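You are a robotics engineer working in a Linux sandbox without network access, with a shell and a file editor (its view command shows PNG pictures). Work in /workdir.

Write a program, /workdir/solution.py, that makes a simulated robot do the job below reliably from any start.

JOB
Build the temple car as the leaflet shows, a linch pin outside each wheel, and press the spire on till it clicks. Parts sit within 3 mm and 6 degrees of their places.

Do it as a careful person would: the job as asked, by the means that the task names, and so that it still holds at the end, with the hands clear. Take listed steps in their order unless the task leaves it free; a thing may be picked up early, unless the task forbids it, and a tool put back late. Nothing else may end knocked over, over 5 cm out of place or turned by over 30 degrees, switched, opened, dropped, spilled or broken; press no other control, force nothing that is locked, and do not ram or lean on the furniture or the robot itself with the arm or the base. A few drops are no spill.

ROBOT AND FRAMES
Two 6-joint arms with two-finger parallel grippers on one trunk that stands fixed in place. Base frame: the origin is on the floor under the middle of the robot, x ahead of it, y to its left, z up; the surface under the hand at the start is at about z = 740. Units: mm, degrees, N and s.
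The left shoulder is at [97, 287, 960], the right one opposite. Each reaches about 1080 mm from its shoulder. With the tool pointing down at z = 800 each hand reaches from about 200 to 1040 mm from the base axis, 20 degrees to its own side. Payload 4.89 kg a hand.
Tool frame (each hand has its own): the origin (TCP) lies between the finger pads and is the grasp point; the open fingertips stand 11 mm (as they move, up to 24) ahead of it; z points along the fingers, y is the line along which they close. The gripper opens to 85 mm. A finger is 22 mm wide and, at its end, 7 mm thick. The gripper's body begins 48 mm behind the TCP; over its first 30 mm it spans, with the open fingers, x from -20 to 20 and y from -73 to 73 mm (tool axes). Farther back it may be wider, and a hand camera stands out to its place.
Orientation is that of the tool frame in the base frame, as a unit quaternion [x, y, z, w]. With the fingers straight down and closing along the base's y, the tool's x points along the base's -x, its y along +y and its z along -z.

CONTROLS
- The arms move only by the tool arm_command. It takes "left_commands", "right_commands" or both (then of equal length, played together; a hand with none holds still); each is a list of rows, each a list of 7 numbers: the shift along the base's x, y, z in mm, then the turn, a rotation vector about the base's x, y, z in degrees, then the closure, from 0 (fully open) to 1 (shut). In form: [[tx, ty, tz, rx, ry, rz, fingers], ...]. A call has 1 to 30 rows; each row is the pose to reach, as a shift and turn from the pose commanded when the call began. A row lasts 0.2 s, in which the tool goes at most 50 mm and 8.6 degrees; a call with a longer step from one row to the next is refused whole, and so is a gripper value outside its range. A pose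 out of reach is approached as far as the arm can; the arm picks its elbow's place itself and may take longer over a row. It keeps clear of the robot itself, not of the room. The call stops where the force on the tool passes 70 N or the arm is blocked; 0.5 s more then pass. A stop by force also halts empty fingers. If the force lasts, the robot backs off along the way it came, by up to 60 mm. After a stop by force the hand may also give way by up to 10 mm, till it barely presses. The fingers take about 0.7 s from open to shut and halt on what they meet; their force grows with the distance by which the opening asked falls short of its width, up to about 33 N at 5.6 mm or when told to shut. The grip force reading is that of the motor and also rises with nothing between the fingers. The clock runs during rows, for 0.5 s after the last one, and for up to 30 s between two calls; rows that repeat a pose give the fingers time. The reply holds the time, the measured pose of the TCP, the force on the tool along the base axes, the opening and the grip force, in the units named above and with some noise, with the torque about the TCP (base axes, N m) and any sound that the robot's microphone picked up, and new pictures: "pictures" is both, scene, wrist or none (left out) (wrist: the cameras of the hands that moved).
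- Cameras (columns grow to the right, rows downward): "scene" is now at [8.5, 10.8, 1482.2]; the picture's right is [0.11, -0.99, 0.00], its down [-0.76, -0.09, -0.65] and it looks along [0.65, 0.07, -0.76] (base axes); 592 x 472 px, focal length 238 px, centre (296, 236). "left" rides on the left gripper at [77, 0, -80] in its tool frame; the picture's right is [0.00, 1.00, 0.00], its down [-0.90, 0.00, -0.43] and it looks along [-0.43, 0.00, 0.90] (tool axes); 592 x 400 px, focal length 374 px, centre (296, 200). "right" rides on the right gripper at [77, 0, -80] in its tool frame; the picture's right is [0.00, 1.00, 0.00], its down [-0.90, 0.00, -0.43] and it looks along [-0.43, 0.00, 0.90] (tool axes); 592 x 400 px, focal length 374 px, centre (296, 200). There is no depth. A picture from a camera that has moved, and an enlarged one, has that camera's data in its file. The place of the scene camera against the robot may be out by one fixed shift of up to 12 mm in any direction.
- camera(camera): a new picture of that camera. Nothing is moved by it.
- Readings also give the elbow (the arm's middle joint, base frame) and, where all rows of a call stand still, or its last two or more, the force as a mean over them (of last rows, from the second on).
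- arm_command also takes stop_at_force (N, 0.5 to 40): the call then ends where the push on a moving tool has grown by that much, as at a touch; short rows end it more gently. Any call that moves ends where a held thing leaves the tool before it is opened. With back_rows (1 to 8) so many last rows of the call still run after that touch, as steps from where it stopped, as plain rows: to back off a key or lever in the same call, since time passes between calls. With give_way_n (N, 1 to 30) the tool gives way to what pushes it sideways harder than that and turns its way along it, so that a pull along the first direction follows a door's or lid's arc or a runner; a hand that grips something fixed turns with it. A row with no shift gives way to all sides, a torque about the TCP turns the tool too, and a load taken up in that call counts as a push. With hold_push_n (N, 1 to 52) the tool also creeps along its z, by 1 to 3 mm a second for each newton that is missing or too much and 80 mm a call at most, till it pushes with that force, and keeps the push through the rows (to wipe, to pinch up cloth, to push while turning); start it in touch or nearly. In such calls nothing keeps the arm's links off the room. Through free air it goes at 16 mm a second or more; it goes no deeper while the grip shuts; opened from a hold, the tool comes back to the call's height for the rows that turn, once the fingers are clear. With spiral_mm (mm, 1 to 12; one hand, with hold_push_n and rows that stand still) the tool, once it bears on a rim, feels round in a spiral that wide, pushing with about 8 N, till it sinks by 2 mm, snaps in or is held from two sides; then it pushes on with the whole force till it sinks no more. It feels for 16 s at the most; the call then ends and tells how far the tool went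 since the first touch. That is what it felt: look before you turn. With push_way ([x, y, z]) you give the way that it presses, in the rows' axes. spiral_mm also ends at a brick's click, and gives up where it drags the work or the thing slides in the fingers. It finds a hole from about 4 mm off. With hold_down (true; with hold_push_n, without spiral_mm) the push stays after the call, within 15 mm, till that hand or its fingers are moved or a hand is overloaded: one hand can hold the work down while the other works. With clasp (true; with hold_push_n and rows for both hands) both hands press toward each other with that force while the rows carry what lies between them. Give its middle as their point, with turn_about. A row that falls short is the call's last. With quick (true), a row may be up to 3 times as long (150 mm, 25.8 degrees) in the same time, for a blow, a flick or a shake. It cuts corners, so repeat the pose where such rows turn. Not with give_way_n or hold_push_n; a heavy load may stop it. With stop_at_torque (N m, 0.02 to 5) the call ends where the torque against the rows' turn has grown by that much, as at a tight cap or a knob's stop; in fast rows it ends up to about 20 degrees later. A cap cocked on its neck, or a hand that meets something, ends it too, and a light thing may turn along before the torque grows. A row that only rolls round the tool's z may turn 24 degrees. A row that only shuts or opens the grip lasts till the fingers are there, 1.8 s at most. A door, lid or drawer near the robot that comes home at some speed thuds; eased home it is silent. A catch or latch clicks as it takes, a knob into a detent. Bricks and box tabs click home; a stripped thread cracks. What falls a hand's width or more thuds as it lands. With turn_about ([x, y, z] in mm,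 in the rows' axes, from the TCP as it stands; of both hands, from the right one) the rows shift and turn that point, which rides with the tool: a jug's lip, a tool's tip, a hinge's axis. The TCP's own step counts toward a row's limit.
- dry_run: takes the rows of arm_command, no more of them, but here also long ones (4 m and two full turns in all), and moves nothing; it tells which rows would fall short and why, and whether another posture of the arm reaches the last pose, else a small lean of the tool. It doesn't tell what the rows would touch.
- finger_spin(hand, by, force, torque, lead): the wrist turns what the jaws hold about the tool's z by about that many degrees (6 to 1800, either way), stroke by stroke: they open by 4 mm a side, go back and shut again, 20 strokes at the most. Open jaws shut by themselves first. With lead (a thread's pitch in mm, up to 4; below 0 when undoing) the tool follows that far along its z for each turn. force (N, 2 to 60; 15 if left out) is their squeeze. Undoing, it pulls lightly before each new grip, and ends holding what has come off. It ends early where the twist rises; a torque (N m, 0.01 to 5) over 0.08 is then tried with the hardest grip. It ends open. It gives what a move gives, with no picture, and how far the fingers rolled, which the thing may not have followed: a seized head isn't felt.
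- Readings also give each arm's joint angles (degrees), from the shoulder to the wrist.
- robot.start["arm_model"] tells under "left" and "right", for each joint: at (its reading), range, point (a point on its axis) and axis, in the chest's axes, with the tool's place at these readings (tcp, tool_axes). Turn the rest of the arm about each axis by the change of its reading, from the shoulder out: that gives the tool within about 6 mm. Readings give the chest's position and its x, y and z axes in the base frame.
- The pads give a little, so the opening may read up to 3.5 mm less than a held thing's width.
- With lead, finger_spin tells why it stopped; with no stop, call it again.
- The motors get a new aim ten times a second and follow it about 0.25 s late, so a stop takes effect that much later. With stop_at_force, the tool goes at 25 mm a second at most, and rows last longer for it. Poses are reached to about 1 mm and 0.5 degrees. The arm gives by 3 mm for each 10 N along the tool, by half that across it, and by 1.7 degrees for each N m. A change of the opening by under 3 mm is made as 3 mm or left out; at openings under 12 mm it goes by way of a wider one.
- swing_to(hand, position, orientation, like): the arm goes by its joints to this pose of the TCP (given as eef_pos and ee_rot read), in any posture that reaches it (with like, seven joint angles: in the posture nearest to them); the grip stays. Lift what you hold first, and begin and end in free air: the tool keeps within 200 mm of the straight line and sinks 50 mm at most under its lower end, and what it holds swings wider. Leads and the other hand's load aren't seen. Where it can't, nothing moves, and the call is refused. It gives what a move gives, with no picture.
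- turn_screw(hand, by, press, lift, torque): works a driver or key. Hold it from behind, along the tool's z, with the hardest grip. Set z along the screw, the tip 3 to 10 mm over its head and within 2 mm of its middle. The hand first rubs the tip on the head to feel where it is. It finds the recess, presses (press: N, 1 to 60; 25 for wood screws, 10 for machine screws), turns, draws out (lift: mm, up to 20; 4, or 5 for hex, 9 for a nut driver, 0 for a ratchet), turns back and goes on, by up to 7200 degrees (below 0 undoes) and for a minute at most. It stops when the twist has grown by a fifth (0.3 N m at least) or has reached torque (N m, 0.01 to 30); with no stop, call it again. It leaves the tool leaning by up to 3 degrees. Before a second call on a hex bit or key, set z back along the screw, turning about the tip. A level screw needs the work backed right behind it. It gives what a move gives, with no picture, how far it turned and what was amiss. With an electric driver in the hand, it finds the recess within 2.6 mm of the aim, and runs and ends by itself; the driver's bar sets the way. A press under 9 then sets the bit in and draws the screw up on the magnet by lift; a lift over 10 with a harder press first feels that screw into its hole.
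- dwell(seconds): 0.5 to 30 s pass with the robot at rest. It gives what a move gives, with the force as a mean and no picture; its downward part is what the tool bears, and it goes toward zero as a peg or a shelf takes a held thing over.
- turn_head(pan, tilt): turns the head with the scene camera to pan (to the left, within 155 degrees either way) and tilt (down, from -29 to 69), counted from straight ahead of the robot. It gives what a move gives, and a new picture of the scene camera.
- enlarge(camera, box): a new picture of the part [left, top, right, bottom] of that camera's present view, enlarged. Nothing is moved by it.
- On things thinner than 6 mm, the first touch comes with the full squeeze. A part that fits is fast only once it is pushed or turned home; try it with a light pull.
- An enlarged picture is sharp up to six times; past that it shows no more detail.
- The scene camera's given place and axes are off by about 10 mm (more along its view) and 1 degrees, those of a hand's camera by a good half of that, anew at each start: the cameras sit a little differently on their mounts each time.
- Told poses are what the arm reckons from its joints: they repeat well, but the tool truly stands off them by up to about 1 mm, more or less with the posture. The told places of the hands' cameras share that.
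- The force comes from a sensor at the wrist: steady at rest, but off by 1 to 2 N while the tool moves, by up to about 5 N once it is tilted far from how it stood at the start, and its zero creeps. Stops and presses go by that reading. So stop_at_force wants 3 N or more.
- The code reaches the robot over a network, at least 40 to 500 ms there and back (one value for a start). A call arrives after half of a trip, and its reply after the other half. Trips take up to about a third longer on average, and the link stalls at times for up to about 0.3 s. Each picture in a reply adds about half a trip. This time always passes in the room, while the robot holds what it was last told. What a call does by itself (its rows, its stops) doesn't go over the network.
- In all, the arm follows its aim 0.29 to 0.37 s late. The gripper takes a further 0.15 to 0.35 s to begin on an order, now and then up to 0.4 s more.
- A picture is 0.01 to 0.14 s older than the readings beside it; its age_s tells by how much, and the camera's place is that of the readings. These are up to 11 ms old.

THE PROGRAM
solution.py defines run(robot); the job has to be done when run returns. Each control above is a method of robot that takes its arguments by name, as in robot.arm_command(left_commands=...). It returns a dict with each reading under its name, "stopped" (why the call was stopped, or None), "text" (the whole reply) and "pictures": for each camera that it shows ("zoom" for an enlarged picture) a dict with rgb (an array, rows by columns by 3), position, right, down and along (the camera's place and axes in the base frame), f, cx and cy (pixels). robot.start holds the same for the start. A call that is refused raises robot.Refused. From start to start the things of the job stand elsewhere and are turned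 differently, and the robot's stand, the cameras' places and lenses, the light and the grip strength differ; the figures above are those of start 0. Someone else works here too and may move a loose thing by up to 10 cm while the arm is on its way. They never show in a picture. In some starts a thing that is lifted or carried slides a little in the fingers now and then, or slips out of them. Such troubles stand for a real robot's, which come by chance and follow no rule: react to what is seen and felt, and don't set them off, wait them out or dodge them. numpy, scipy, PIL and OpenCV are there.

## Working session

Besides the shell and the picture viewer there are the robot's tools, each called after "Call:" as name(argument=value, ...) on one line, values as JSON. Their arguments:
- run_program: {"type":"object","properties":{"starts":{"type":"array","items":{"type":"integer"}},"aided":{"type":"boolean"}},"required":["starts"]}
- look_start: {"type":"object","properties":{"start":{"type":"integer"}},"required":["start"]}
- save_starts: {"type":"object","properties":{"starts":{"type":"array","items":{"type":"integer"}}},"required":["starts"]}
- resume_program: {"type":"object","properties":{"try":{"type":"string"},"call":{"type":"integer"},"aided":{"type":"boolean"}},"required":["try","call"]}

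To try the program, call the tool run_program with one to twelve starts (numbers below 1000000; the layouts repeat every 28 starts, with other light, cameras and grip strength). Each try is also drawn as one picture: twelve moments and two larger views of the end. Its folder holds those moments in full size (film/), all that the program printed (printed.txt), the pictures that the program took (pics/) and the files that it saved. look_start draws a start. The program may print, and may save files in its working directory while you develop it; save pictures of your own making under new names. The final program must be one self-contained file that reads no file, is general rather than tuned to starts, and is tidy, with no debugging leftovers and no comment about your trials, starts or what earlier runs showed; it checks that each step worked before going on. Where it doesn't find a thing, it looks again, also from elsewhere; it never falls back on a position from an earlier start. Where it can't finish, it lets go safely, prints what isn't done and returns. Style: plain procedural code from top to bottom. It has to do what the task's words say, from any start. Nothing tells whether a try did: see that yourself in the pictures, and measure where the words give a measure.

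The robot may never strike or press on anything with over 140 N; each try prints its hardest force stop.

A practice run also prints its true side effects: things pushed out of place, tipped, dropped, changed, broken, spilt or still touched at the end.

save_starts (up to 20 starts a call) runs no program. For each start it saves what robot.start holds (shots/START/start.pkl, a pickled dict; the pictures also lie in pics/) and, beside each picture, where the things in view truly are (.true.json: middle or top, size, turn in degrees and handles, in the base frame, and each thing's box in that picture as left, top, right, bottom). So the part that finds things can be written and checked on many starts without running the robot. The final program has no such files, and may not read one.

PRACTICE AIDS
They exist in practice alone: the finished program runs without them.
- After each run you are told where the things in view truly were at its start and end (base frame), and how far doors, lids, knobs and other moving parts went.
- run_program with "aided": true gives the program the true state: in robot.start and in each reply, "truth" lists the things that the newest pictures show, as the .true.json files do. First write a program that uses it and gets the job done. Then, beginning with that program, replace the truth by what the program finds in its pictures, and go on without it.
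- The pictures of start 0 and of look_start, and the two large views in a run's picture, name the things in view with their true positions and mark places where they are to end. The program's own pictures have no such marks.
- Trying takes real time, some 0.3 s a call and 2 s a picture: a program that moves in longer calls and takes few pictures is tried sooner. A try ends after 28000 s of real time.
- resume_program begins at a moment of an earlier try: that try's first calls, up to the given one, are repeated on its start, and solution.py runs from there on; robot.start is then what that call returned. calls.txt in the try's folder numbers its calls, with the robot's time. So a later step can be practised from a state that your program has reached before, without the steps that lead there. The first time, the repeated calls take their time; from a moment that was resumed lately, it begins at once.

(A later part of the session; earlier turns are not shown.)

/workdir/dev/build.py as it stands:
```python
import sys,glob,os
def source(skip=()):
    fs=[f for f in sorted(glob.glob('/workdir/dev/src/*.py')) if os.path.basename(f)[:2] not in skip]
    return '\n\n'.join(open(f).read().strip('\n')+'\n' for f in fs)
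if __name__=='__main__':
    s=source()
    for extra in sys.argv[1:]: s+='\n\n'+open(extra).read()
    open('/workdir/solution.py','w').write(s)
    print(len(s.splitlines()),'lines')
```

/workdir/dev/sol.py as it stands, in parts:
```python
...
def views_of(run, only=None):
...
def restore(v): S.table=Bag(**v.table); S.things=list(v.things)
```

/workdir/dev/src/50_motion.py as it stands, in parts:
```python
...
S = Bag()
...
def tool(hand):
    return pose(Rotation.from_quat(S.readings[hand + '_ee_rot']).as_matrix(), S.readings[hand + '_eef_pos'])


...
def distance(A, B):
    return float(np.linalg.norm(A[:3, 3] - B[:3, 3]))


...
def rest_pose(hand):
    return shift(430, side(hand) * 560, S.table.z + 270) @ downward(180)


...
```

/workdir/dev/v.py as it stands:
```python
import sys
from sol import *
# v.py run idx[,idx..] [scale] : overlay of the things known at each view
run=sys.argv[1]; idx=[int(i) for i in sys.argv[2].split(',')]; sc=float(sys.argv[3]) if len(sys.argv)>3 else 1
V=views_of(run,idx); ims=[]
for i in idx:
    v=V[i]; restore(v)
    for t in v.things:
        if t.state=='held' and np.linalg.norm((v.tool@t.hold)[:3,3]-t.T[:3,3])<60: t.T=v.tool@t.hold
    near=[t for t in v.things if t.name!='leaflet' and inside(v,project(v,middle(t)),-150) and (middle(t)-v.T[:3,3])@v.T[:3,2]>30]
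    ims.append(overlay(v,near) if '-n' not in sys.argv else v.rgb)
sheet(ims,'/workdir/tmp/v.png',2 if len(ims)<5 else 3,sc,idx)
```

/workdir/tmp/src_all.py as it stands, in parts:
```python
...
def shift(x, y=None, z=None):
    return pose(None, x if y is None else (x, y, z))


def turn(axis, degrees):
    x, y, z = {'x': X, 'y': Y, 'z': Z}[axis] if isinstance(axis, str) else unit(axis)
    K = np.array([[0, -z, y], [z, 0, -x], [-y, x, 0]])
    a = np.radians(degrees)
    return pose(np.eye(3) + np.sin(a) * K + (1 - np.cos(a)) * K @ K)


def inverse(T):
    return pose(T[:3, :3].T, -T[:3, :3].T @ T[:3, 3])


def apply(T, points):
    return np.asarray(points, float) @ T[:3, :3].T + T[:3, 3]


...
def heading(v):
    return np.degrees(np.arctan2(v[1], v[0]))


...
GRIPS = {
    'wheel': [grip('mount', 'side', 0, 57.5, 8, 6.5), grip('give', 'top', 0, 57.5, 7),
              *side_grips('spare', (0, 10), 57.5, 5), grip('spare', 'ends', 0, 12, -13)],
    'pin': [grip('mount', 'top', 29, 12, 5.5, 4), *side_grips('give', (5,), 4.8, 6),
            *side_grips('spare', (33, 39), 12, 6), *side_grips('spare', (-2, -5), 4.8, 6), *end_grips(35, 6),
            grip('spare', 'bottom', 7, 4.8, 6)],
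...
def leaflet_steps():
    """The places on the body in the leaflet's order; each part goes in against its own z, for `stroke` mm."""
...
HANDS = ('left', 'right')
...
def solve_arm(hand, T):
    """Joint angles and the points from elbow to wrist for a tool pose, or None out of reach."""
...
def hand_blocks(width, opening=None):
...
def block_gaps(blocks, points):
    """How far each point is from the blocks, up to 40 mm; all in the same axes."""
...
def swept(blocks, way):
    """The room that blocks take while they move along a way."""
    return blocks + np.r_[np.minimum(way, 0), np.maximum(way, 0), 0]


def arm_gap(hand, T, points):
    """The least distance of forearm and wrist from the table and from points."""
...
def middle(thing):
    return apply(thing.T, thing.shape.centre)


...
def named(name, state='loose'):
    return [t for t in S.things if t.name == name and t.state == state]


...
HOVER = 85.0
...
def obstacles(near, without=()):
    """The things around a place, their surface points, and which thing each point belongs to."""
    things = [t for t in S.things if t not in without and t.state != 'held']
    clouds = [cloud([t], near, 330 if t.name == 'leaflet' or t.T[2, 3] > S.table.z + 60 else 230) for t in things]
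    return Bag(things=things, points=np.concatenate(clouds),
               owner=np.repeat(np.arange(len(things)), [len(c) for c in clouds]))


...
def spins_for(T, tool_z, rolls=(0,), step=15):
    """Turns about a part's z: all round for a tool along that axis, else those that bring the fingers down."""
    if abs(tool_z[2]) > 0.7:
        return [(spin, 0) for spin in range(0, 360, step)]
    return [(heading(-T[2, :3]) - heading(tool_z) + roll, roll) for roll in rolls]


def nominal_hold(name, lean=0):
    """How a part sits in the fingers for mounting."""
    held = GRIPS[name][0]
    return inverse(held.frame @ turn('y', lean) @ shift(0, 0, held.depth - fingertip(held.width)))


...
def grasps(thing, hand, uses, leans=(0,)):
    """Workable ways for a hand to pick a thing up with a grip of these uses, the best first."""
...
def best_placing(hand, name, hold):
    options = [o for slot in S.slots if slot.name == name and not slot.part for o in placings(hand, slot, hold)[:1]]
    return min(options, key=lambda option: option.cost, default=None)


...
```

Call:
run_program(starts=[6,7,12,13], aided=true)

```text
start 6: the program ran to its end; ended at 2117 s after 737 calls; force stops 0; side effects: tc pin2 on the floor; picture: runs/017_start6/film.png
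truly, at the start (base frame, mm): car body middle [841.0, -94.0, 779.0], turned 13.0 degrees; car wheel middle [691.0, -140.0, 768.0], turned -127.0 degrees; linch pin middle [836.0, 47.0, 746.0], turned -152.0 degrees; car pillar middle [680.0, 180.0, 787.0], turned -90.0 degrees; car wheel middle [726.0, 96.0, 769.0], turned -58.0 degrees; car pillar middle [740.0, 180.0, 787.0], turned -90.0 degrees; car wheel middle [696.0, -606.0, 768.0], turned 122.0 degrees; linch pin middle [827.0, -334.0, 746.0], turned 117.0 degrees; car pillar middle [680.0, -380.0, 787.0], turned -90.0 degrees; car wheel middle [1007.0, -79.0, 768.0], turned -3.0 degrees; linch pin middle [809.0, -487.0, 746.0], turned -103.0 degrees; car pillar middle [740.0, -380.0, 787.0], turned -90.0 degrees; little brass urn middle [652.0, -42.0, 765.0], turned 113.0 degrees; car canopy middle [932.0, 225.0, 795.0], turned -95.0 degrees; green roof tier middle [960.0, -436.0, 752.0], turned -115.0 degrees; red roof tier middle [799.0, 321.0, 752.0], turned 90.0 degrees
truly, at the end (base frame, mm): car body middle [789.0, -130.0, 779.0], turned -41.0 degrees; car wheel middle [776.0, -58.0, 771.0], turned 140.0 degrees; car pillar middle [680.0, 180.0, 787.0], turned -90.0 degrees; car wheel middle [887.0, -153.0, 767.0], turned 141.0 degrees; linch pin middle [818.0, -214.0, 777.0], turned 0.0 degrees; car pillar middle [740.0, 180.0, 787.0], turned -90.0 degrees; car wheel middle [716.0, -128.0, 771.0], turned 139.0 degrees; car pillar middle [680.0, -380.0, 787.0], turned -90.0 degrees; car wheel middle [802.0, -201.0, 771.0], turned -41.0 degrees; car pillar middle [740.0, -380.0, 787.0], turned -90.0 degrees; little brass urn middle [652.0, -42.0, 765.0], turned 113.0 degrees; car canopy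 middle [932.0, 225.0, 795.0], turned -95.0 degrees; green roof tier middle [960.0, -436.0, 752.0], turned -115.0 degrees; red roof tier middle [799.0, 321.0, 752.0], turned 90.0 degrees; yellow roof tier middle [688.0, -468.0, 752.0], turned -175.0 degrees; brass spire middle [846.0, -401.0, 752.0], turned -170.0 degrees
Setback: forced drop
Setback: forced drop
Setback: stopped in row 7 (right hand): the held thing left the tool; the commanded pose is now the measured one
Setback: forced drop
Setback: forced drop
Setback: forced drop
Setback: forced drop
Setback: no pin is to be seen on the table
Setback: no pin is to be seen on the table
Setback: no pin is to be seen on the table
Setback: no pin is to be seen on the table
Setback: no pin is to be seen on the table
Setback: no pin is to be seen on the table
Setback: no pin is to be seen on the table
Setback: no pin is to be seen on the table
Setback: no pin is to be seen on the table
Not done: pin not mounted; urn not mounted; pillar not mounted; pillar not mounted; pillar not mounted; pillar not mounted; canopy not mounted; green tier not mounted; red tier not mounted; yellow tier not mounted; spire not mounted; wheel put in but not seen there; wheel not sitting right; spire not clicked

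start 7: the program ran to its end; ended at 1506 s after 649 calls; force stops 0; side effects: none; picture: runs/017_start7/film.png
truly, at the start (base frame, mm): car body middle [702.0, -5.0, 779.0], turned 90.0 degrees; car wheel middle [487.0, -179.0, 768.0], turned -147.0 degrees; linch pin middle [633.0, 229.0, 746.0], turned 13.0 degrees; car pillar middle [530.0, 180.0, 787.0], turned -90.0 degrees; car wheel middle [827.0, 336.0, 768.0], turned 97.0 degrees; linch pin middle [589.0, 33.0, 746.0], turned -123.0 degrees; car pillar middle [590.0, 180.0, 787.0], turned -90.0 degrees; car wheel middle [534.0, -29.0, 768.0], turned -30.0 degrees; linch pin middle [746.0, -176.0, 746.0], turned 111.0 degrees; car pillar middle [530.0, -380.0, 787.0], turned -90.0 degrees; car wheel middle [610.0, -192.0, 768.0], turned -53.0 degrees; linch pin middle [704.0, -347.0, 746.0], turned 63.0 degrees; car pillar middle [590.0, -380.0, 787.0], turned -90.0 degrees; little brass urn middle [530.0, -248.0, 765.0], turned -21.0 degrees; car canopy middle [782.0, 214.0, 795.0], turned -30.0 degrees; green roof tier middle [532.0, -527.0, 752.0], turned 99.0 degrees
truly, at the end (base frame, mm): car body middle [662.0, -82.0, 779.0], turned 78.0 degrees; car wheel middle [719.0, -36.0, 771.0], turned -102.0 degrees; linch pin middle [723.0, -17.0, 777.0], turned 35.0 degrees; car pillar middle [530.0, 180.0, 787.0], turned -90.0 degrees; car wheel middle [629.0, -17.0, 771.0], turned 78.0 degrees; car pillar middle [590.0, 180.0, 787.0], turned -90.0 degrees; car wheel middle [695.0, -148.0, 771.0], turned 78.0 degrees; linch pin middle [804.0, -81.0, 746.0], turned 0.0 degrees; car pillar middle [530.0, -380.0, 787.0], turned -90.0 degrees; car wheel middle [605.0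, -127.0, 771.0], turned 78.0 degrees; car pillar middle [590.0, -380.0, 787.0], turned -90.0 degrees; little brass urn middle [530.0, -248.0, 765.0], turned -21.0 degrees; car canopy middle [782.0, 214.0, 795.0], turned -30.0 degrees; green roof tier middle [532.0, -527.0, 752.0], turned 99.0 degrees; red roof tier middle [565.0, 354.0, 752.0], turned -157.0 degrees; yellow roof tier middle [817.0, -501.0, 752.0], turned 54.0 degrees
Setback: forced drop
Setback: forced drop
Setback: forced drop
Setback: forced drop
Setback: the pin cannot be got at where it lies
Setback: the pin cannot be got at where it lies
Not done: pin not mounted; urn not mounted; pillar not mounted; pillar not mounted; pillar not mounted; pillar not mounted; canopy not mounted; green tier not mounted; red tier not mounted; yellow tier not mounted; spire not mounted; spire not clicked

start 12: the program ran to its end; ended at 1467 s after 592 calls; force stops 0; side effects: none; picture: runs/017_start12/film.png
truly, at the start (base frame, mm): car body middle [706.0, -109.0, 779.0], turned -85.0 degrees; car wheel middle [603.0, 27.0, 768.0], turned -80.0 degrees; linch pin middle [784.0, 89.0, 746.0], turned 37.0 degrees; car pillar middle [530.0, 180.0, 787.0], turned -90.0 degrees; car wheel middle [737.0, 27.0, 768.0], turned 94.0 degrees; linch pin middle [539.0, 21.0, 746.0], turned 32.0 degrees; car pillar middle [590.0, 180.0, 787.0], turned -90.0 degrees; car wheel middle [644.0, -327.0, 768.0], turned 85.0 degrees; linch pin middle [764.0, -245.0, 746.0], turned -176.0 degrees; car pillar middle [530.0, -380.0, 787.0], turned -90.0 degrees; car wheel middle [533.0, -231.0, 768.0], turned -81.0 degrees; linch pin middle [584.0, -455.0, 746.0], turned 81.0 degrees; car pillar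 middle [590.0, -380.0, 787.0], turned -90.0 degrees; little brass urn middle [540.0, -171.0, 765.0], turned -6.0 degrees; car canopy middle [705.0, 283.0, 795.0], turned 175.0 degrees; green roof tier middle [779.0, -408.0, 752.0], turned 85.0 degrees
truly, at the end (base frame, mm): car body middle [669.0, -129.0, 779.0], turned -86.0 degrees; car wheel middle [711.0, -69.0, 771.0], turned -86.0 degrees; linch pin middle [630.0, -207.0, 777.0], turned -126.0 degrees; car pillar middle [641.0, -161.0, 853.0], turned -116.0 degrees; car wheel middle [620.0, -75.0, 771.0], turned 94.0 degrees; linch pin middle [619.0, -56.0, 777.0], turned -180.0 degrees; car pillar middle [637.0, -99.0, 853.0], turned -116.0 degrees; car wheel middle [627.0, -188.0, 771.0], turned 94.0 degrees; car pillar middle [699.0, -95.0, 853.0], turned -71.0 degrees; linch pin middle [710.0, -49.0, 777.0], turned 77.0 degrees; little brass urn middle [670.0, -128.0, 831.0], turned -174.0 degrees; car canopy middle [671.0, -129.0, 943.0], turned -176.0 degrees; green roof tier middle [672.0, -129.0, 927.0], turned 121.0 degrees; red roof tier middle [672.0, -129.0, 951.0], turned -40.0 degrees; yellow roof tier middle [672.0, -128.0, 975.0], turned -157.0 degrees; brass spire middle [671.0, -129.0, 1010.0], turned -172.0 degrees
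Setback: forced drop
Setback: forced drop
Setback: forced drop
Setback: the fingers shut to 0 mm on the urn
Setback: forced drop
Setback: the urn does not go into its place
Setback: forced drop
The temple car is built and its spire has clicked.

start 13: the program ran to its end; ended at 1379 s after 559 calls; force stops 0; side effects: none; picture: runs/017_start13/film.png
truly, at the start (base frame, mm): car body middle [619.0, -16.0, 779.0], turned -92.0 degrees; car wheel middle [636.0, 177.0, 768.0], turned 167.0 degrees; car pillar middle [480.0, 280.0, 787.0], turned -90.0 degrees; car wheel middle [531.0, 157.0, 768.0], turned -100.0 degrees; linch pin middle [497.0, -20.0, 746.0], turned -158.0 degrees; car pillar middle [540.0, 280.0, 787.0], turned -90.0 degrees; car wheel middle [559.0, -344.0, 768.0], turned 106.0 degrees; linch pin middle [486.0, -96.0, 746.0], turned -28.0 degrees; car pillar middle [480.0, -280.0, 787.0], turned -90.0 degrees; car wheel middle [615.0, -469.0, 768.0], turned 61.0 degrees; car pillar middle [540.0, -280.0, 787.0], turned -90.0 degrees; little brass urn middle [664.0, 339.0, 765.0], turned -141.0 degrees; car canopy middle [838.0, 360.0, 795.0], turned 92.0 degrees; green roof tier middle [679.0, -328.0, 752.0], turned 152.0 degrees; red roof tier middle [494.0, 354.0, 752.0], turned -21.0 degrees; yellow roof tier middle [824.0, -277.0, 752.0], turned -68.0 degrees
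truly, at the end (base frame, mm): car body middle [619.0, -16.0, 779.0], turned -92.0 degrees; car wheel middle [575.0, 42.0, 771.0], turned 88.0 degrees; car pillar middle [589.0, 15.0, 853.0], turned -107.0 degrees; car wheel middle [667.0, 39.0, 771.0], turned -92.0 degrees; linch pin middle [662.0, -94.0, 777.0], turned -107.0 degrees; car pillar middle [649.0, -49.0, 853.0], turned -107.0 degrees; car wheel middle [571.0, -71.0, 771.0], turned 88.0 degrees; linch pin middle [570.0, -91.0, 777.0], turned -89.0 degrees; car pillar middle [587.0, -46.0, 853.0], turned -66.0 degrees; car wheel middle [663.0, -74.0, 771.0], turned 88.0 degrees; car pillar middle [651.0, 13.0, 853.0], turned -62.0 degrees; little brass urn middle [619.0, -17.0, 831.0], turned -48.0 degrees; car canopy middle [619.0, -18.0, 943.0], turned 87.0 degrees; green roof tier middle [619.0, -18.0, 927.0], turned -167.0 degrees; red roof tier middle [618.0, -18.0, 951.0], turned -52.0 degrees; yellow roof tier middle [618.0, -17.0, 975.0], turned -49.0 degrees
Setback: forced drop
Setback: stopped in row 7 (left hand): the held thing left the tool; the commanded pose is now the measured one
Setback: stopped in row 6 (left hand): the held thing left the tool; the commanded pose is now the measured one
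Setback: forced drop
Setback: forced drop
Setback: forced drop
Setback: stopped in row 7 (right hand): the held thing left the tool; the commanded pose is now the measured one
Setback: forced drop
Setback: forced drop
The temple car is built and its spire has clicked.
```

```bash
cd /workdir/runs; F='grep -v -e score.*for -e \s->\s -e confirm -e ^\s\s[a-z] -e \scal\s -e \scar\s(body|canopy) -e ==\sstep'; cat > /workdir/dev/lf.sh <<'EOF'
#!/bin/bash
# filtered log: lf.sh RUN [from clock] [to clock]
grep -v -E -e 'score [0-9]+ for' -e ' -> ' -e confirm -e '^  [a-z]' -e ' cal ' -e ' car (body|canopy) ' -e '== step' -e ' seek ' -e ' leaflet ' -e ' survey' /workdir/runs/$1/log.txt | awk -v a=${2:-0} -v b=${3:-99999} '$1+0>=a && $1+0<=b' | sed -e 's/  */ /g' | cut -c1-${W:-125}
EOF
chmod +x /workdir/dev/lf.sh; /workdir/dev/lf.sh 017_start6 150 | grep -v -e ' load ' | head -90; grep -h CLOSE 017*/log.txt
```

```text
 153.0 c56 v24 pick right wheel [ 730.9 -110.9 750.1] give gap 9.25 open 68.5 yaw -165.0 slant 0.0
 163.0 c60 v25 put down wheel [ 895. -540. 750.16]
 163.0 c63 v25 FORCED DROP wheel [ 731. -111. 853.] from car 112
 168.8 c63 v25 TROUBLE forced drop 
 170.6 c65 v26 site [-40. 0. 0.] 24.0 50.8 ['wheel']
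 170.6 c65 v26 move aside wheel [ 730. -111. 750.] 2
 175.3 c67 v27 pick right wheel [ 730.3 -111.2 750.1] give gap 9.64 open 68.5 yaw -165.0 slant 0.0
 185.6 c71 v28 put down wheel [ 895. -540. 750.2]
 194.4 c75 v29 stop: stopped in row 4 (right hand): the force on the tool changed by as much as was asked; the commanded {'ri
 200.0 c78 v30 site [-40. 0. 0.] 24.0 49.8 []
 222.9 c89 v33 slid True False [-0.36 1.07 0.15] 0.34
 222.9 c89 v33 site [ 0. -40. 0.] 24.0 8.57 []
 245.8 c100 v36 slid True False [0.19 0.22 0. ] 0.27
 245.8 c100 v36 site [0. 0. 0.] 0.0 6.0 []
 252.1 c102 v37 pick right wheel [ 695.1 -606.3 768.1] mount gap 40.0 open 68.5 yaw 121.92 slant 0.0
 268.6 c108 v39 mount right wheel 3 gap 3.11 yaw 144.74
 277.9 c111 v40 insert wheel (0, 0) out 0.07 at [-0.27 -0.19] F [ 0.1 0.2 -0.6]
 281.8 c114 v41 seated wheel 3 ('share', 0.96, 249, 'score', np.float64(1.85), array([-0.2 , 0. , 0.52]), np.float64(0.3))
 285.4 c116 v42 pick right wheel [725.4 96.5 768.1] mount gap 13.0 open 68.5 yaw 122.28 slant 0.0
 293.4 c119 v42 stop: stopped in row 7 (right hand): the held thing left the tool; the commanded pose is now the measured {'r
 295.2 c119 v42 TROUBLE stopped in row 7 (right hand): the held thing left the tool; the commanded pose is now the measured o
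 310.2 c124 v44 pick left wheel [700.1 134.1 750.1] give gap 11.67 open 68.5 yaw -105.0 slant 0.0
 320.2 c128 v45 meeting left [792. 37. 817.] [-1. 0. -0.] [0.13 0.71 0.7 ]
 347.8 c141 v48 FORCED DROP wheel [ 768. -158. 936.] from car 43
 355.2 c141 v48 TROUBLE forced drop 
 372.8 c148 v51 seated wheel 0 None
 372.8 c148 v51 seated wheel 1 None
 372.8 c148 v51 seated wheel 2 None
 379.8 c150 v52 pick right wheel [ 895.8 -540.5 750.1] give gap 29.71 open 68.5 yaw 165.0 slant 0.0
 389.3 c154 v53 meeting right [786. 23. 847.] [ 0.91 -0.42 0. ] [-0.3 -0.64 0.71]
 424.2 c167 v57 mount left wheel 2 gap 2.78 yaw 144.52
 435.4 c170 v58 insert wheel (0, 0) out 0.17 at [-0.46 0.33] F [-0.1 0.6 0. ]
 439.4 c173 v59 seated wheel 2 ('share', 0.93, 250, 'score', np.float64(1.84), array([-1.02, 0.17, -0.11]), np.float64(0.2))
 439.4 c173 v59 move aside wheel [1006. -80. 768.] 1
 454.1 c177 v60 pick right wheel [1006.3 -79.5 768.1] mount gap 31.21 open 68.5 yaw -2.59 slant 28.0
 463.5 c181 v61 put down wheel [ 895. -540. 768.18]
 479.9 c190 v64 pick right wheel [ 895. -540.8 768.1] mount gap 40.0 open 68.5 yaw -60.85 slant 0.0
 493.7 c196 v66 mount right wheel 1 gap 2.94 yaw -35.49
 502.0 c199 v67 insert wheel (0, 0) out 0.04 at [0.11 0.22] F [ 0.7 0.4 -0.6]
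 506.2 c202 v68 seated wheel 1 ('share', 0.91, 251, 'score', np.float64(1.75), array([ 0.39, -0.3 , 0.58]), np.float64(0.0))
 506.2 c202 v68 move aside wheel [920. -72. 750.] 1
 519.2 c205 v69 pick right wheel [920.6 -71.9 750.1] give gap 2.68 open 68.5 yaw 30.0 slant 15.0
 529.1 c209 v70 put down wheel [700. 20. 750.67]
 538.0 c213 v71 stop: stopped in row 4 (right hand): the force on the tool changed by as much as was asked; the commanded {'r
 553.4 c219 v73 pick left wheel [700.5 20.5 750.1] give gap 35.78 open 68.5 yaw 90.17 slant 0.0
 563.3 c223 v74 meeting left [791. 38. 818.] [-1. -0. 0.] [-0. 0.71 0.7 ]
 595.9 c237 v77 FORCED DROP wheel [779. -90. 925.] from car 48
 601.0 c237 v77 TROUBLE forced drop 
 615.3 c244 v80 seated wheel 0 None
 625.2 c247 v81 pick left wheel [730.2 41.8 750.1] give gap 35.82 open 68.5 yaw 90.0 slant 0.0
 634.9 c251 v82 meeting left [790. 39. 818.] [-1. -0. 0.] [0. 0.7 0.71]
 669.7 c264 v86 mount right wheel 0 gap 3.57 yaw -35.11
 669.7 c267 v86 FORCED DROP wheel [ 880. -149. 884.] from car 81
 675.0 c267 v86 TROUBLE forced drop 
 690.0 c274 v89 seated wheel 0 None
 690.0 c274 v89 move aside wheel [ 948. -161. 750.] 1
 697.9 c276 v90 pick right wheel [ 947.5 -161.3 750.1] give gap 13.87 open 68.5 yaw -30.0 slant 15.0
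 707.8 c280 v91 put down wheel [700. 20. 750.27]
 731.3 c290 v94 pick left wheel [700.5 20.6 750.1] give gap 36.27 open 68.5 yaw 89.38 slant 0.0
 741.0 c294 v95 meeting left [790. 38. 818.] [-1. -0. 0.] [0. 0.71 0.71]
 777.1 c307 v99 mount right wheel 0 gap 3.07 yaw -35.53
 785.3 c310 v100 insert wheel (0, 0) out 0.56 at [-0. 0.26] F [ 3.3 -1.2 -1.7]
 791.8 c316 v103 seated wheel 0 None
 803.7 c320 v105 seated wheel 0 ('share', 0.35, 106, 'score', np.float64(0.89), array([ 0.61, 0.92, 13.1 ]), np.float64(1.3))
 803.7 c320 v105 push home wheel 13.1
 821.8 c325 v105 stop: stopped in row 6 (right hand): the force on the tool changed by as much as was asked; the commanded {'
 829.7 c330 v107 seated wheel 0 None
 841.6 c334 v109 seated wheel 0 ('share', 0.58, 111, 'score', np.float64(0.98), array([0.87, 0.73, 1.08]), np.float64(5.7))
 841.6 c334 v109 push home wheel 1.08
 870.4 c345 v111 seated wheel 0 None
 882.5 c349 v113 seated wheel 0 ('share', 0.46, 107, 'score', np.float64(0.93), array([0.93, 0.96, 1.83]), np.float64(4.1))
 905.1 c357 v116 seated wheel 0 ('share', 0.37, 120, 'score', np.float64(0.87), array([ 2.77, -0.06, 6.43]), np.float64(0.4))
 905.1 c357 v116 seated wheel 1 None
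 905.1 c357 v116 seated wheel 2 ('share', 0.31, 255, 'score', np.float64(0.96), array([-0.17, -1.18, 30.78]), np.float64(3.5)
 905.1 c357 v116 seated wheel 3 ('share', 0.35, 342, 'score', np.float64(0.9), array([-0.72, -2.36, 27.19]), np.float64(4.5))
 913.8 c360 v118 seated wheel 0 None
 925.7 c364 v120 seated wheel 0 ('share', 0.5, 107, 'score', np.float64(1.01), array([0.95, 0.81, 1.8 ]), np.float64(5.3))
 925.7 c364 v120 push home wheel 1.8
 953.9 c375 v122 seated wheel 0 ('share', 0.97, 256, 'score', np.float64(1.9), array([ 0.89, 0.55, -1.2 ]), np.float64(13.7))
 953.9 c375 v122 push home wheel -1.2
 970.1 c384 v124 seated wheel 0 None
 982.0 c388 v126 seated wheel 0 None
 992.8 c392 v128 seated wheel 0 None
1002.5 c396 v130 seated wheel 0 ('share', 0.32, 53, 'score', np.float64(1.17), array([0.01, 0.2 , 2.13]), np.float64(0.7))
1011.1 c400 v132 seated wheel 1 None
1015.6 c403 v134 seated wheel 1 None
1021.4 c406 v136 seated wheel 1 None
1034.7 c411 v138 seated wheel 1 None
1108.2 c428 v151 seated wheel 2 ('share', 0.67, 285, 'score', np.float64(1.48), array([ 0.99, -4.07, 31.74]), np.float64(2.7)
1112.5 c431 v153 seated wheel 2 ('share', 0.81, 312, 'score', np.float64(1.73), array([ 0.13, -5.47, 31.65]), np.float64(2.6)
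 430.6 c155 v64 CLOSE filled wheel True
 618.5 c228 v89 CLOSE filled pin True
1097.5 c437 v155 CLOSE filled pillar True
1143.8 c457 v162 CLOSE filled pillar True
 904.5 c354 v123 CLOSE filled pillar True
 964.0 c382 v133 CLOSE filled pillar True
1093.7 c436 v153 CLOSE filled canopy True
1261.7 c494 v177 CLOSE empty pin False
1592.2 c619 v223 CLOSE filled pin True
 849.9 c353 v121 CLOSE empty pin False
```

```bash
cd /workdir/dev; export OMP_NUM_THREADS=1; awk '$1>=769 && $1<=805' ../runs/017_start6/log.txt | cut -c1-190 | sed 's/  */ /g'; python3 v.py 017_start6 99,100,101,103,105,122 0.75
```

```text
 777.1 c307 v99 car body 0.93 367 moved [ 0.5 -0.47 0.19] 0.05
 777.1 c307 v99 mount right wheel 0 gap 3.07 yaw -35.53
 781.4 c309 v100 load right right wheel share 0.86 311 moved [-0. -0.02 0.01] [0. 0.02 0.18] w 56.8
 785.3 c310 v100 insert wheel (0, 0) out 0.56 at [-0. 0.26] F [ 3.3 -1.2 -1.7]
 789.3 c313 v101 car body 0.08 435 moved [ 3.58 -3.83 0.04] 4.21
 791.8 c315 v102 car body 0.08 553 moved [-1.36 -7.87 0. ] 7.3
 791.8 c316 v103 seated wheel 0 None
 803.7 c319 v104 car body 0.1 435 moved [-0.02 -0.58 -0.01] 1.0
 803.7 c320 v105 seated wheel 0 ('share', 0.35, 106, 'score', np.float64(0.89), array([ 0.61, 0.92, 13.1 ]), np.float64(1.3))
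 803.7 c320 v105 push home wheel 13.1
```

View /workdir/tmp/v.png

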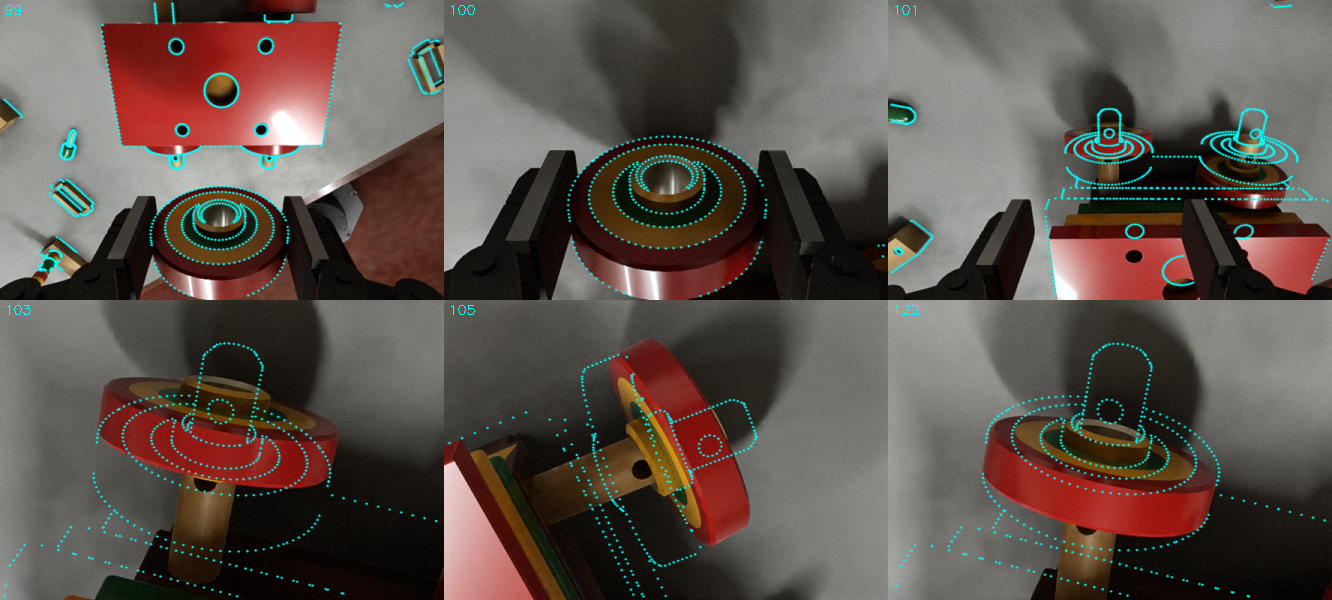

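```bash
cd /workdir/dev; export OMP_NUM_THREADS=1; awk '$1>=725 && $1<=777' ../runs/017_start6/log.txt | grep -e load | cut -c1-190 | sed 's/  */ /g'; cat > /tmp/a.py <<'EOF'
from sol import *
np.set_printoptions(precision=2,suppress=True,linewidth=200)
V=views_of('017_start6',[58,67,99,100])
for i in (58,67,99,100):
    v=V[i]; h=[t for t in v.things if t.state=='held'][0]; b=[t for t in v.things if t.state=='base'][0]
    T=v.tool@h.hold
    print(i,'model',T[:3,3],'axis',T[:3,2],'hold',h.hold[:3,3],'body',b.T[:3,3],heading(b.T[:3,0]))
    for t in v.truth or []:
        if 'body' in t['name'] or np.linalg.norm(np.array(t.get('middle',[0,0,0]))-T[:3,3])<10: print('    ',{k:x for k,x in t.items() if k!='box'})
EOF
python3 - < /tmp/a.py; grep -h 'insert wheel' ../runs/01[67]*/log.txt | sed 's/.*F//' | tr -d '[]' | awk '{printf "%.1f/%.1f ", sqrt($1*$1+$2*$2), $3}'
```

```text
 741.0 c294 v95 load left left wheel share 0.91 362 moved [ 0.45 0.02 -0.54] [-0.34 0.16 0.01] w 56.8
 746.1 c296 v96 load left left wheel share 0.86 356 moved [ 0.04 0.03 -0. ] [-0.18 0.05 0.02] w 56.8
 751.4 c298 v97 load left right wheel share 0.99 98 moved [ 0.16 -1.36 0.63] [-0.04 -0.34 0. ] w 56.8
 761.8 c303 v98 load right right wheel share 0.73 311 moved [0.23 0.05 1.14] [-0. -0.12 -0.12] w 56.8
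58 model [737.33 -30.72 771.32] axis [-0.82  0.58 -0.  ] hold [-5.77 -0.   14.01] body [ 801.33 -132.32  739.14] -35.482339563882476
     {'name': 'car body', 'centre': [801.0, -132.0, 779.0], 'size': [176.0, 162.0, 78.0], 'yaw': -35.0, 'tilt': 0, 'foot_top_z': [740.0, 818.0]}
67 model [ 864.7  -234.69  771.84] axis [ 0.81 -0.58  0.  ] hold [-6.18  0.03 11.52] body [ 801.18 -132.28  739.14] -35.43681891602902
     {'name': 'car body', 'centre': [801.0, -132.0, 779.0], 'size': [176.0, 162.0, 78.0], 'yaw': -35.0, 'tilt': 0, 'foot_top_z': [740.0, 818.0]}
99 model [ 770.89 -110.54  927.37] axis [ 0.81 -0.58  0.  ] hold [-6.27  0.05 13.61] body [ 800.63 -132.01  739.14] -35.461307429923124
     {'name': 'car body', 'centre': [801.0, -132.0, 779.0], 'size': [176.0, 162.0, 78.0], 'yaw': -35.0, 'tilt': 0, 'foot_top_z': [740.0, 818.0]}
100 model [ 918.19 -159.43  771.47] axis [ 0.81 -0.58  0.  ] hold [-6.27  0.05 13.61] body [ 801.12 -132.48  739.14] -35.415909724631184
     {'name': 'car body', 'centre': [801.0, -132.0, 779.0], 'size': [176.0, 162.0, 78.0], 'yaw': -35.0, 'tilt': 0, 'foot_top_z': [740.0, 818.0]}
0.5/-0.5 0.9/0.2 0.6/-0.5 0.9/-0.4 0.5/-0.4 0.5/-0.3 0.5/-0.2 0.4/-0.4 0.8/0.4 0.8/-0.7 0.7/-0.3 0.4/-0.4 0.2/-0.1 0.1/0.0 0.9/0.1 1.2/0.2 0.7/-0.4 0.6/0.0 0.6/-0.4 0.5/-0.2 0.3/0.4 0.4/0.5 0.4/-0.4 0.5/-0.4 0.5/0.6 0.8/0.3 0.3/-0.1 0.1/0.1 0.3/-0.8 0.5/0.3 0.4/-0.3 0.4/0.0 1.4/-0.3 0.6/-1.0 0.8/-0.8 0.7/0.1 0.8/-1.1 0.2/-0.1 0.1/-1.4 0.9/0.0 0.7/0.5 0.7/0.1 0.4/0.4 0.3/-0.7 0.4/-0.3 0.4/-0.2 0.2/-0.7 0.8/-0.6 0.2/0.0 0.6/-0.1 0.2/0.4 0.3/-0.1 0.4/0.4 0.6/0.1 0.8/0.1 0.2/-0.6 0.6/0.0 0.8/-0.6 3.5/-1.7 0.3/-0.8 0.4/-1.0 0.4/-0.9 0.4/0.1 
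```

```bash
cd /workdir/dev; grep -h -e FORCED -e 'left the tool;.*{' ../runs/017_start*/log.txt | sed 's/  */ /g' | cut -c1-80 | grep -v stop: | awk '{printf "%s %s %s %s %s c%s | ", $1,$6,$7,$8,$9,$NF}'; echo; W=110 ./lf.sh 017_start7 560 | grep -v -e ' load ' -e seated -e 'stop:' | head -75; grep -h -E ' car (body|canopy)' ../runs/017_start{7,12,13}/log.txt | awk '$6<0.6 || $7<=50 {print $1,$5,$6,$7}' | tr '\n' ';'
```

```text
233.0 wheel [ 593. -146. c79 | 663.3 pin [659. 74. 830.] c202 | 852.9 urn [ 632. -232. c110 | 897.7 urn [ 524. -194. c160 | 1351.1 spire [ 551. -456. c348 | 253.0 wheel [ 601. -100. c86 | 779.6 urn [691. 141. 890.] c173 | 919.8 pillar [ 449. -174. c231 | 1113.5 green tier [ 638. c318 | 1149.9 green tier [ 567. c190 | 1237.7 yellow tier [ 764. c308 | 140.6 wheel [ 687. -146. c163 | 163.0 wheel [ 731. -111. c112 | 347.8 wheel [ 768. -158. c43 | 595.9 wheel [779. -90. 925.] c48 | 669.7 wheel [ 880. -149. c81 | 1408.9 pin [776. -67. 901.] c65 | 202.5 wheel [ 554. -109. c111 | 322.4 wheel [570. -30. 906.] c106 | 510.0 pin [680. 114. 856.] c197 | 642.8 pin [ 604. -143. c83 | 
 564.6 c229 v79 pick right pin [588.3 33.1 745.6] spare gap 29.12 open 23 yaw -33.15 slant 0.0
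 573.7 c233 v80 put down pin [672.5 239.93 745.75]
 600.9 c244 v83 pick left pin [655.9 241.5 745.6] give gap 40.0 open 15.8 yaw 179.52 slant 0.0
 609.2 c248 v84 meeting left [680. 113. 815.] [ 0. -0.71 0.71] [0. 0.71 0.71]
 642.8 c261 v88 mount right pin 6 gap 4.21 yaw -102.41
 642.8 c264 v88 FORCED DROP pin [ 604. -143. 870.] from car 83
 648.1 c264 v88 TROUBLE forced drop 
 683.4 c278 v94 pick right pin [ 467. -206.6 745.6] give gap 14.62 open 15.8 yaw -108.56 slant 0.0
 691.8 c282 v95 meeting right [634. 70. 815.] [-0.3 0.64 0.71] [-0.3 0.64 -0.71]
 728.1 c295 v99 mount left pin 6 gap 3.99 yaw -102.27
 736.2 c298 v100 insert pin (0, 0) out -0.02 at [-0.21 -0.21] F [-0.8 0.1 -1. ]
 740.0 c301 v101 move aside pin [722. 131. 746.] 2
 748.6 c303 v102 pick left pin [722. 130.9 745.6] spare gap 5.61 open 46 yaw 155.24 slant 0.0
 757.4 c307 v103 put down pin [669.85 257.5 745.71]
 774.7 c316 v106 pick left pin [669.3 240.2 745.6] give gap 40.0 open 15.8 yaw -88.9 slant 0.0
 783.0 c320 v107 meeting left [680. 113. 815.] [-0. -0.71 0.71] [0. 0.71 0.71]
 809.9 c332 v111 mount right pin 5 gap 2.71 yaw 77.88
 818.5 c335 v112 insert pin (0, 0) out -0.35 at [-0.41 -0.74] F [-0.5 0.1 0.5]
 849.9 c353 v121 CLOSE empty pin False
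 849.9 c353 v121 move aside pin [804. -80. 746.] 2
 864.4 c357 v122 pick right pin [804.1 -79.5 745.6] spare gap 24.48 open 46 yaw 151.61 slant 0.0
 873.5 c361 v123 put down pin [796.12 -95.08 745.71]
 883.2 c368 v125 move aside pin [804. -79. 746.] 2
 887.4 c370 v126 pick right pin [804.3 -79. 745.6] spare gap 21.78 open 46 yaw 149.09 slant 0.0
 896.3 c374 v127 put down pin [796.33 -95.2 745.71]
 906.2 c381 v129 move aside pin [804. -80. 746.] 1
 923.9 c384 v130 shove left pin [804.44 -79.77 745.63] [-21.5 37.24 0. ]
 938.6 c391 v131 move aside pin [788. -48. 746.] 2
 952.0 c394 v132 pick right pin [787.3 -47.2 745.6] spare gap 9.79 open 46 yaw 158.86 slant 0.0
 961.7 c398 v133 put down pin [796.21 -95.13 745.69]
 971.7 c405 v135 move aside pin [804. -79. 746.] 2
 971.7 c405 v135 TROUBLE the pin cannot be got at where it lies 
 971.7 c405 v135 site [0. 0. 0.] 0.0 0.0 []
 971.7 c405 v135 move aside pin [804. -79. 746.] 2
 978.4 c407 v136 pick right pin [804.3 -79.2 745.6] spare gap 21.88 open 46 yaw 149.15 slant 0.0
 987.9 c411 v137 put down pin [796.5 -95.29 745.71]
 997.5 c418 v139 move aside pin [804. -80. 746.] 1
1018.7 c422 v140 shove left pin [803.78 -79.81 745.63] [-11.13 41.53 0. ]
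1033.1 c429 v141 move aside pin [791. -51. 746.] 2
1046.9 c433 v142 pick right pin [790.1 -50.3 745.6] spare gap 26.02 open 46 yaw 178.32 slant 0.0
1055.6 c437 v143 put down pin [805.12 -97.5 745.71]
1065.3 c444 v145 move aside pin [804. -80. 746.] 2
1069.2 c446 v146 pick right pin [803.9 -80.3 745.6] spare gap 27.62 open 46 yaw 179.91 slant 0.0
1078.3 c450 v147 put down pin [805.05 -97.5 745.7 ]
1088.0 c457 v149 move aside pin [804. -80. 746.] 2
1091.9 c459 v150 pick right pin [803.4 -79.9 745.6] spare gap 27.62 open 46 yaw -179.93 slant 0.0
1101.2 c463 v151 put down pin [804.83 -97.5 745.67]
1111.0 c470 v153 move aside pin [804. -80. 746.] 1
1111.0 c470 v153 TROUBLE the pin cannot be got at where it lies 
1111.0 c470 v153 site [0. 0. 0.] 0.0 0.0 []
1111.0 c470 v153 move aside pin [804. -80. 746.] 2
1122.7 c472 v154 pick right pin [804.3 -80.2 745.6] spare gap 27.62 open 46 yaw 179.99 slant 0.0
1132.0 c476 v155 put down pin [804.91 -97.5 745.69]
1141.6 c483 v157 move aside pin [804. -80. 746.] 2
1145.7 c485 v158 pick right pin [804.1 -80.1 745.6] spare gap 27.62 open 46 yaw 179.77 slant 0.0
1155.2 c489 v159 put down pin [804.9 -97.5 745.68]
1165.0 c496 v161 move aside pin [805. -80. 746.] 2
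1169.0 c498 v162 pick right pin [804.5 -79.5 745.6] spare gap 27.62 open 46 yaw -179.16 slant 0.0
1178.4 c502 v163 put down pin [804.69 -97.5 745.66]
1188.0 c509 v165 move aside pin [804. -80. 746.] 1
1211.0 c513 v166 shove left pin [803.9 -79.81 745.63] [-11.13 41.53 0. ]
1225.4 c520 v167 move aside pin [780. -60. 746.] 2
1240.6 c524 v168 pick right pin [779.9 -59.6 745.6] spare gap 11.63 open 46 yaw 164.1 slant 0.0
1250.7 c528 v169 put down pin [804.97 -97.5 745.7 ]
1260.9 c535 v171 move aside pin [804. -80. 746.] 2
1265.2 c537 v172 pick right pin [804.3 -80.1 745.6] spare gap 27.62 open 46 yaw 179.38 slant 0.0
1274.6 c541 v173 put down pin [804.98 -97.5 745.69]
1284.2 c548 v175 move aside pin [804. -79. 746.] 2
1288.2 c550 v176 pick right pin [804.4 -79.8 745.6] spare gap 27.62 open 46 yaw -179.68 slant 0.0
1297.7 c554 v177 put down pin [804.85 -97.5 745.69]
1307.5 c561 v179 move aside pin [805. -80. 746.] 1
1325.6 c564 v180 shove left pin [804.62 -79.92 745.63] [ 0. 43. 0.]
1340.1 c571 v181 move aside pin [807. -61. 746.] 2
1352.2 c574 v182 pick right pin [806.4 -60.3 745.6] spare gap 27.62 open 46 yaw 173.13 slant 0.0
1361.5 c578 v183 put down pin [804.92 -97.5 745.69]
1372.5 canopy 1.0 8;
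```

```bash
cd /workdir/dev; export OMP_NUM_THREADS=1; cat >> sol.py <<'EOF'
def revive(run,i):
    """planner state as at a logged view"""
    v=views_of(run,[i])[i]; restore(v); S.body=named('body','base')[0]; S.slots=leaflet_steps(); S.site=None
    S.aim={h:rest_pose(h) for h in HANDS}; S.held={h:None for h in HANDS}; S.opening={h:85.2 for h in HANDS}; S.readings={}
    for h in HANDS: S.readings.update({h+'_eef_pos':S.aim[h][:3,3],h+'_ee_rot':Rotation.from_matrix(S.aim[h][:3,:3]).as_quat(),h+'_grip_width':85.2})
    for t in S.things:
        t.tries=0; t.stuck=False
        if t.state=='mounted': min((s for s in S.slots if s.name==t.name),key=lambda s:distance(s.seat,t.seat)).part=t
    return v
EOF
cat > /tmp/a.py <<'EOF'
from sol import *
np.set_printoptions(precision=1,suppress=True,linewidth=200)
v=revive('017_start7',125); pin=named('pin')[0]; print(middle(pin),pin.T[:3,2],named('leaflet','fixed')[0].T[:3,3],[k for k,s in enumerate(S.slots[:8]) if not s.part])
for h in HANDS:
    p=best_placing(h,'pin',nominal_hold('pin')); print(h,p and p.cost,[(o.cost,heading(o.T[:3,0])) for o in grasps(pin,h,('give',))])
    for held in GRIPS['pin'][1:3]:
        for spin,roll in spins_for(pin.T,held.frame[:3,2]):
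            C=pin.T@turn('z',spin)@held.frame; T=C@shift(0,0,-20); around=obstacles(middle(pin),[pin]); g=block_gaps(swept(hand_blocks(5,16),-HOVER*Z),apply(inverse(T),around.points))
            print('  ',heading(T[:3,0]),solve_arm(h,T).joints,arm_gap(h,T,around.points),g.min(),around.things[around.owner[g.argmin()]].name)
EOF
python3 - < /tmp/a.py; W=140 ./lf.sh 017_start12 850 1010 | grep -v -e seated | head -50
```

```text
[805.  -79.7 745.6] [0.5 0.9 0. ] [863.4 -83.4 739.7] [7]
left 4.05848612090688 []
   59.380238665575895 [ 26.1  72.1  30.1 102.2  90.  -94.5] 95.33785256375432 0.0 body
   -120.6197613344241 [ 26.1  72.1  30.1 102.2  90.   85.5] 95.33785256375432 0.0 body
right 3.1352915742906284 []
   59.380238665575895 [ 14.5  56.3  62.4 118.7  90.  135.2] 95.33785256375432 0.0 body
   -120.6197613344241 [ 14.5  56.3  62.4 118.7  90.  -44.8] 95.33785256375432 0.0 body
 852.9 c322 v118 load right right urn share 0.62 89 moved [ 0.88 -0.1 -0.43] [-0.07 1.08 0.01] w 31.1
 852.9 c323 v118 heard: thud
 852.9 c325 v118 FORCED DROP urn [ 632. -232. 922.] from car 110
 860.1 c325 v118 TROUBLE forced drop 
 866.9 c329 v120 pick right urn [ 555.1 -213. 764.9] mount gap 29.18 open 42.5 yaw -150.0 slant 0.0
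 876.4 c332 v120 TROUBLE the fingers shut to 0 mm on the urn 
 888.0 c337 v122 pick right urn [ 539.7 -153.5 764.9] mount gap 24.14 open 42.5 yaw -165.0 slant 0.0
 897.7 c341 v123 load right right urn share 0.66 91 moved [ 0.9 -0.1 -0.2] [-0.16 0.69 0.03] w 31.5
 897.7 c344 v123 FORCED DROP urn [ 524. -194. 865.] from car 160
 904.6 c344 v123 TROUBLE forced drop 
 912.1 c348 v125 pick right urn [ 484.7 -222. 755.4] give gap 32.65 open 34.4 yaw -93.48 slant 9.5
 921.4 c352 v126 load right right urn share 0.61 145 moved [ 0.96 0.17 -1.58] [0. 0.73 0.02] w 23.1
 921.4 c352 v126 meeting right [625. 60. 800.] [-0. 0.71 0.7 ] [ 0. -0.71 0.7 ]
 932.3 c355 v127 load right right urn share 0.79 144 moved [-0.11 -0.15 0.15] [ 0. -0.2 0.1] w 23.1
 937.9 c357 v128 load right left urn share 0.89 73 moved [ 0.13 -0.2 1.65] [ 0. -0.61 0.05] w 23.1
 947.7 c362 v129 load left left urn share 0.73 90 moved [ 1.06 0.1 -0.07] [ 0.21 -1.29 0.08] w 31.5
 956.5 c365 v130 mount left urn 8 gap 4.57 yaw -115.73
 960.5 c367 v131 load left left urn share 0.42 90 moved [-0.29 0.02 -0.41] [ 0.16 -0.35 0.07] w 31.1
 960.5 c368 v131 stop: stopped in row 9 (left hand): the force on the tool changed by as much as was asked; the commanded p {'left': [-1.6, 
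 964.1 c368 v131 insert urn (0, 0) out 11.15 at [-0.24 0.81] F [-1.6 0.6 -0.9]
 965.8 c370 v132 load left left urn share 0.48 90 moved [-0.44 0.03 0.26] [ 0.04 -0.29 0.02] w 31.1
 965.8 c371 v132 stop: stopped in row 6 (left hand): the force on the tool changed by as much as was asked; the commanded p {'left': [-0.7, 
 968.9 c371 v132 insert urn (0, 0) out 11.97 at [-0.2 -0.4] F [-0.7 0. -0.2]
 970.6 c373 v133 load left left urn share 0.49 90 moved [-0.96 0.01 0.68] [-0.05 -0.29 -0.03] w 31.1
 970.6 c374 v133 stop: stopped in row 7 (left hand): the force on the tool changed by as much as was asked; the commanded p {'left': [-1.2, 
 973.9 c374 v133 insert urn (1.5, 0) out 10.05 at [1.61 0.08] F [-1.2 0.1 -0.4]
 975.6 c376 v134 load left left urn share 0.5 90 moved [-0.32 0.01 0.31] [0.06 0.11 0.04] w 31.1
 975.6 c377 v134 stop: stopped in row 8 (left hand): the force on the tool changed by as much as was asked; the commanded p {'left': [0.0, 2
 979.0 c377 v134 insert urn (-1.5, 0) out 10.44 at [-0.74 -0.06] F [ 0. 2. -0.1]
 980.7 c379 v135 load left left urn share 0.51 89 moved [-0.54 -0.1 0.3 ] [ 0.09 -0.16 0.06] w 31.1
 980.7 c380 v135 stop: stopped in row 7 (left hand): the force on the tool changed by as much as was asked; the commanded p {'left': [-0.1, 
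 983.9 c380 v135 insert urn (0, 1.5) out 9.71 at [0.25 1.53] F [-0.1 1.7 -0.3]
 985.8 c382 v136 load left left urn share 0.51 89 moved [-0.15 -0.05 0.08] [ 0.1 -0.03 0.07] w 31.1
 985.8 c383 v136 stop: stopped in row 8 (left hand): the force on the tool changed by as much as was asked; the commanded p {'left': [-1.3, 
 989.1 c383 v136 insert urn (0, -1.5) out 10.12 at [-0.05 -1.23] F [-1.3 -0.5 0.4]
 990.8 c384 v136 TROUBLE the urn does not go into its place 
 993.9 c385 v136 put down urn [685.28 20.35 739.52]
 997.0 c387 v137 load left left urn share 0.69 91 moved [ 1.62 0.01 -0.95] [-0.35 1.83 -0.04] w 31.1
1009.5 c394 v139 pick left urn [685.8 20.9 764.9] mount gap 40.0 open 42.5 yaw -90.16 slant 0.0
```

```bash
cd /workdir/runs; for f in 00[9]*/log.txt 01[0-7]*/log.txt; do awk -v r=${f%%/*} '$4=="pick"{p=$1;n=$6;g=$0~/ give /?"give":"";last="pick"} $4=="meeting"||$4=="mount"||$4=="put"||$4=="insert"{last=$4} $4=="load"{loads[p]++} $4=="TROUBLE" && /left the tool|slipped/{printf "%s %s %s +%.0fs after:%s loads:%d %s\n", r,n,g,$1-p,last,loads[p],($0~/row/?"row "$8:"")}' $f; done; echo; grep -h ' load ' 01[67]*/log.txt | sed 's/[][]/ /g' | awk '{if (sqrt($12*$12+$14*$14)>2.6) print $1,$5,$6,$7,$9,$12,$14}' | tr '\n' ';'; head -c 600 016_start10/calls.txt; grep -c . 016_start10/calls.txt
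```

```text
014_start1 pin give +9s after:pick loads:0 row 5
015_start1 pin give +20s after:meeting loads:1 row 18
016_start10 pin give +8s after:pick loads:0 row 6
016_start10 pillar  +9s after:pick loads:0 row 6
016_start10 canopy  +12s after:pick loads:1 row 6
016_start13 pin give +13s after:meeting loads:1 row 5
016_start13 pin give +15s after:meeting loads:1 row 14
016_start6 wheel  +10s after:pick loads:0 row 7
017_start13 pin give +44s after:meeting loads:3 row 7
017_start13 pin give +39s after:meeting loads:3 row 6
017_start13 green  +10s after:pick loads:0 row 7
017_start6 wheel  +10s after:pick loads:0 row 7

704.9 left left urn 0.66 1.66 -2.15;669.4 right right pillar 0.75 0.74 2.8;692.0 right right pillar 0.73 -0.21 2.6;1 3.2 s arm_command
2 6.3 s arm_command
3 6.5 s camera
4 12.2 s arm_command
5 12.4 s camera
6 17.7 s arm_command
7 17.9 s camera
8 21.4 s arm_command
9 21.6 s camera
10 25.1 s arm_command
11 25.2 s camera
12 28.7 s arm_command
13 28.9 s camera
14 32.4 s arm_command
15 32.6 s camera
16 36.1 s arm_command
17 36.3 s camera
18 38.6 s arm_command
19 41.2 s arm_command
20 43.5 s arm_command
21 44.7 s arm_command
22 49.9 s arm_command
23 52.0 s arm_command
24 56.3 s arm_command
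25 56.5 s camera
26 61.8 s arm_command
27 62.0 s camera
28 65.4 s arm_command
29 65.6 s camera
30 69.1 s arm_command
31 69.3527
```

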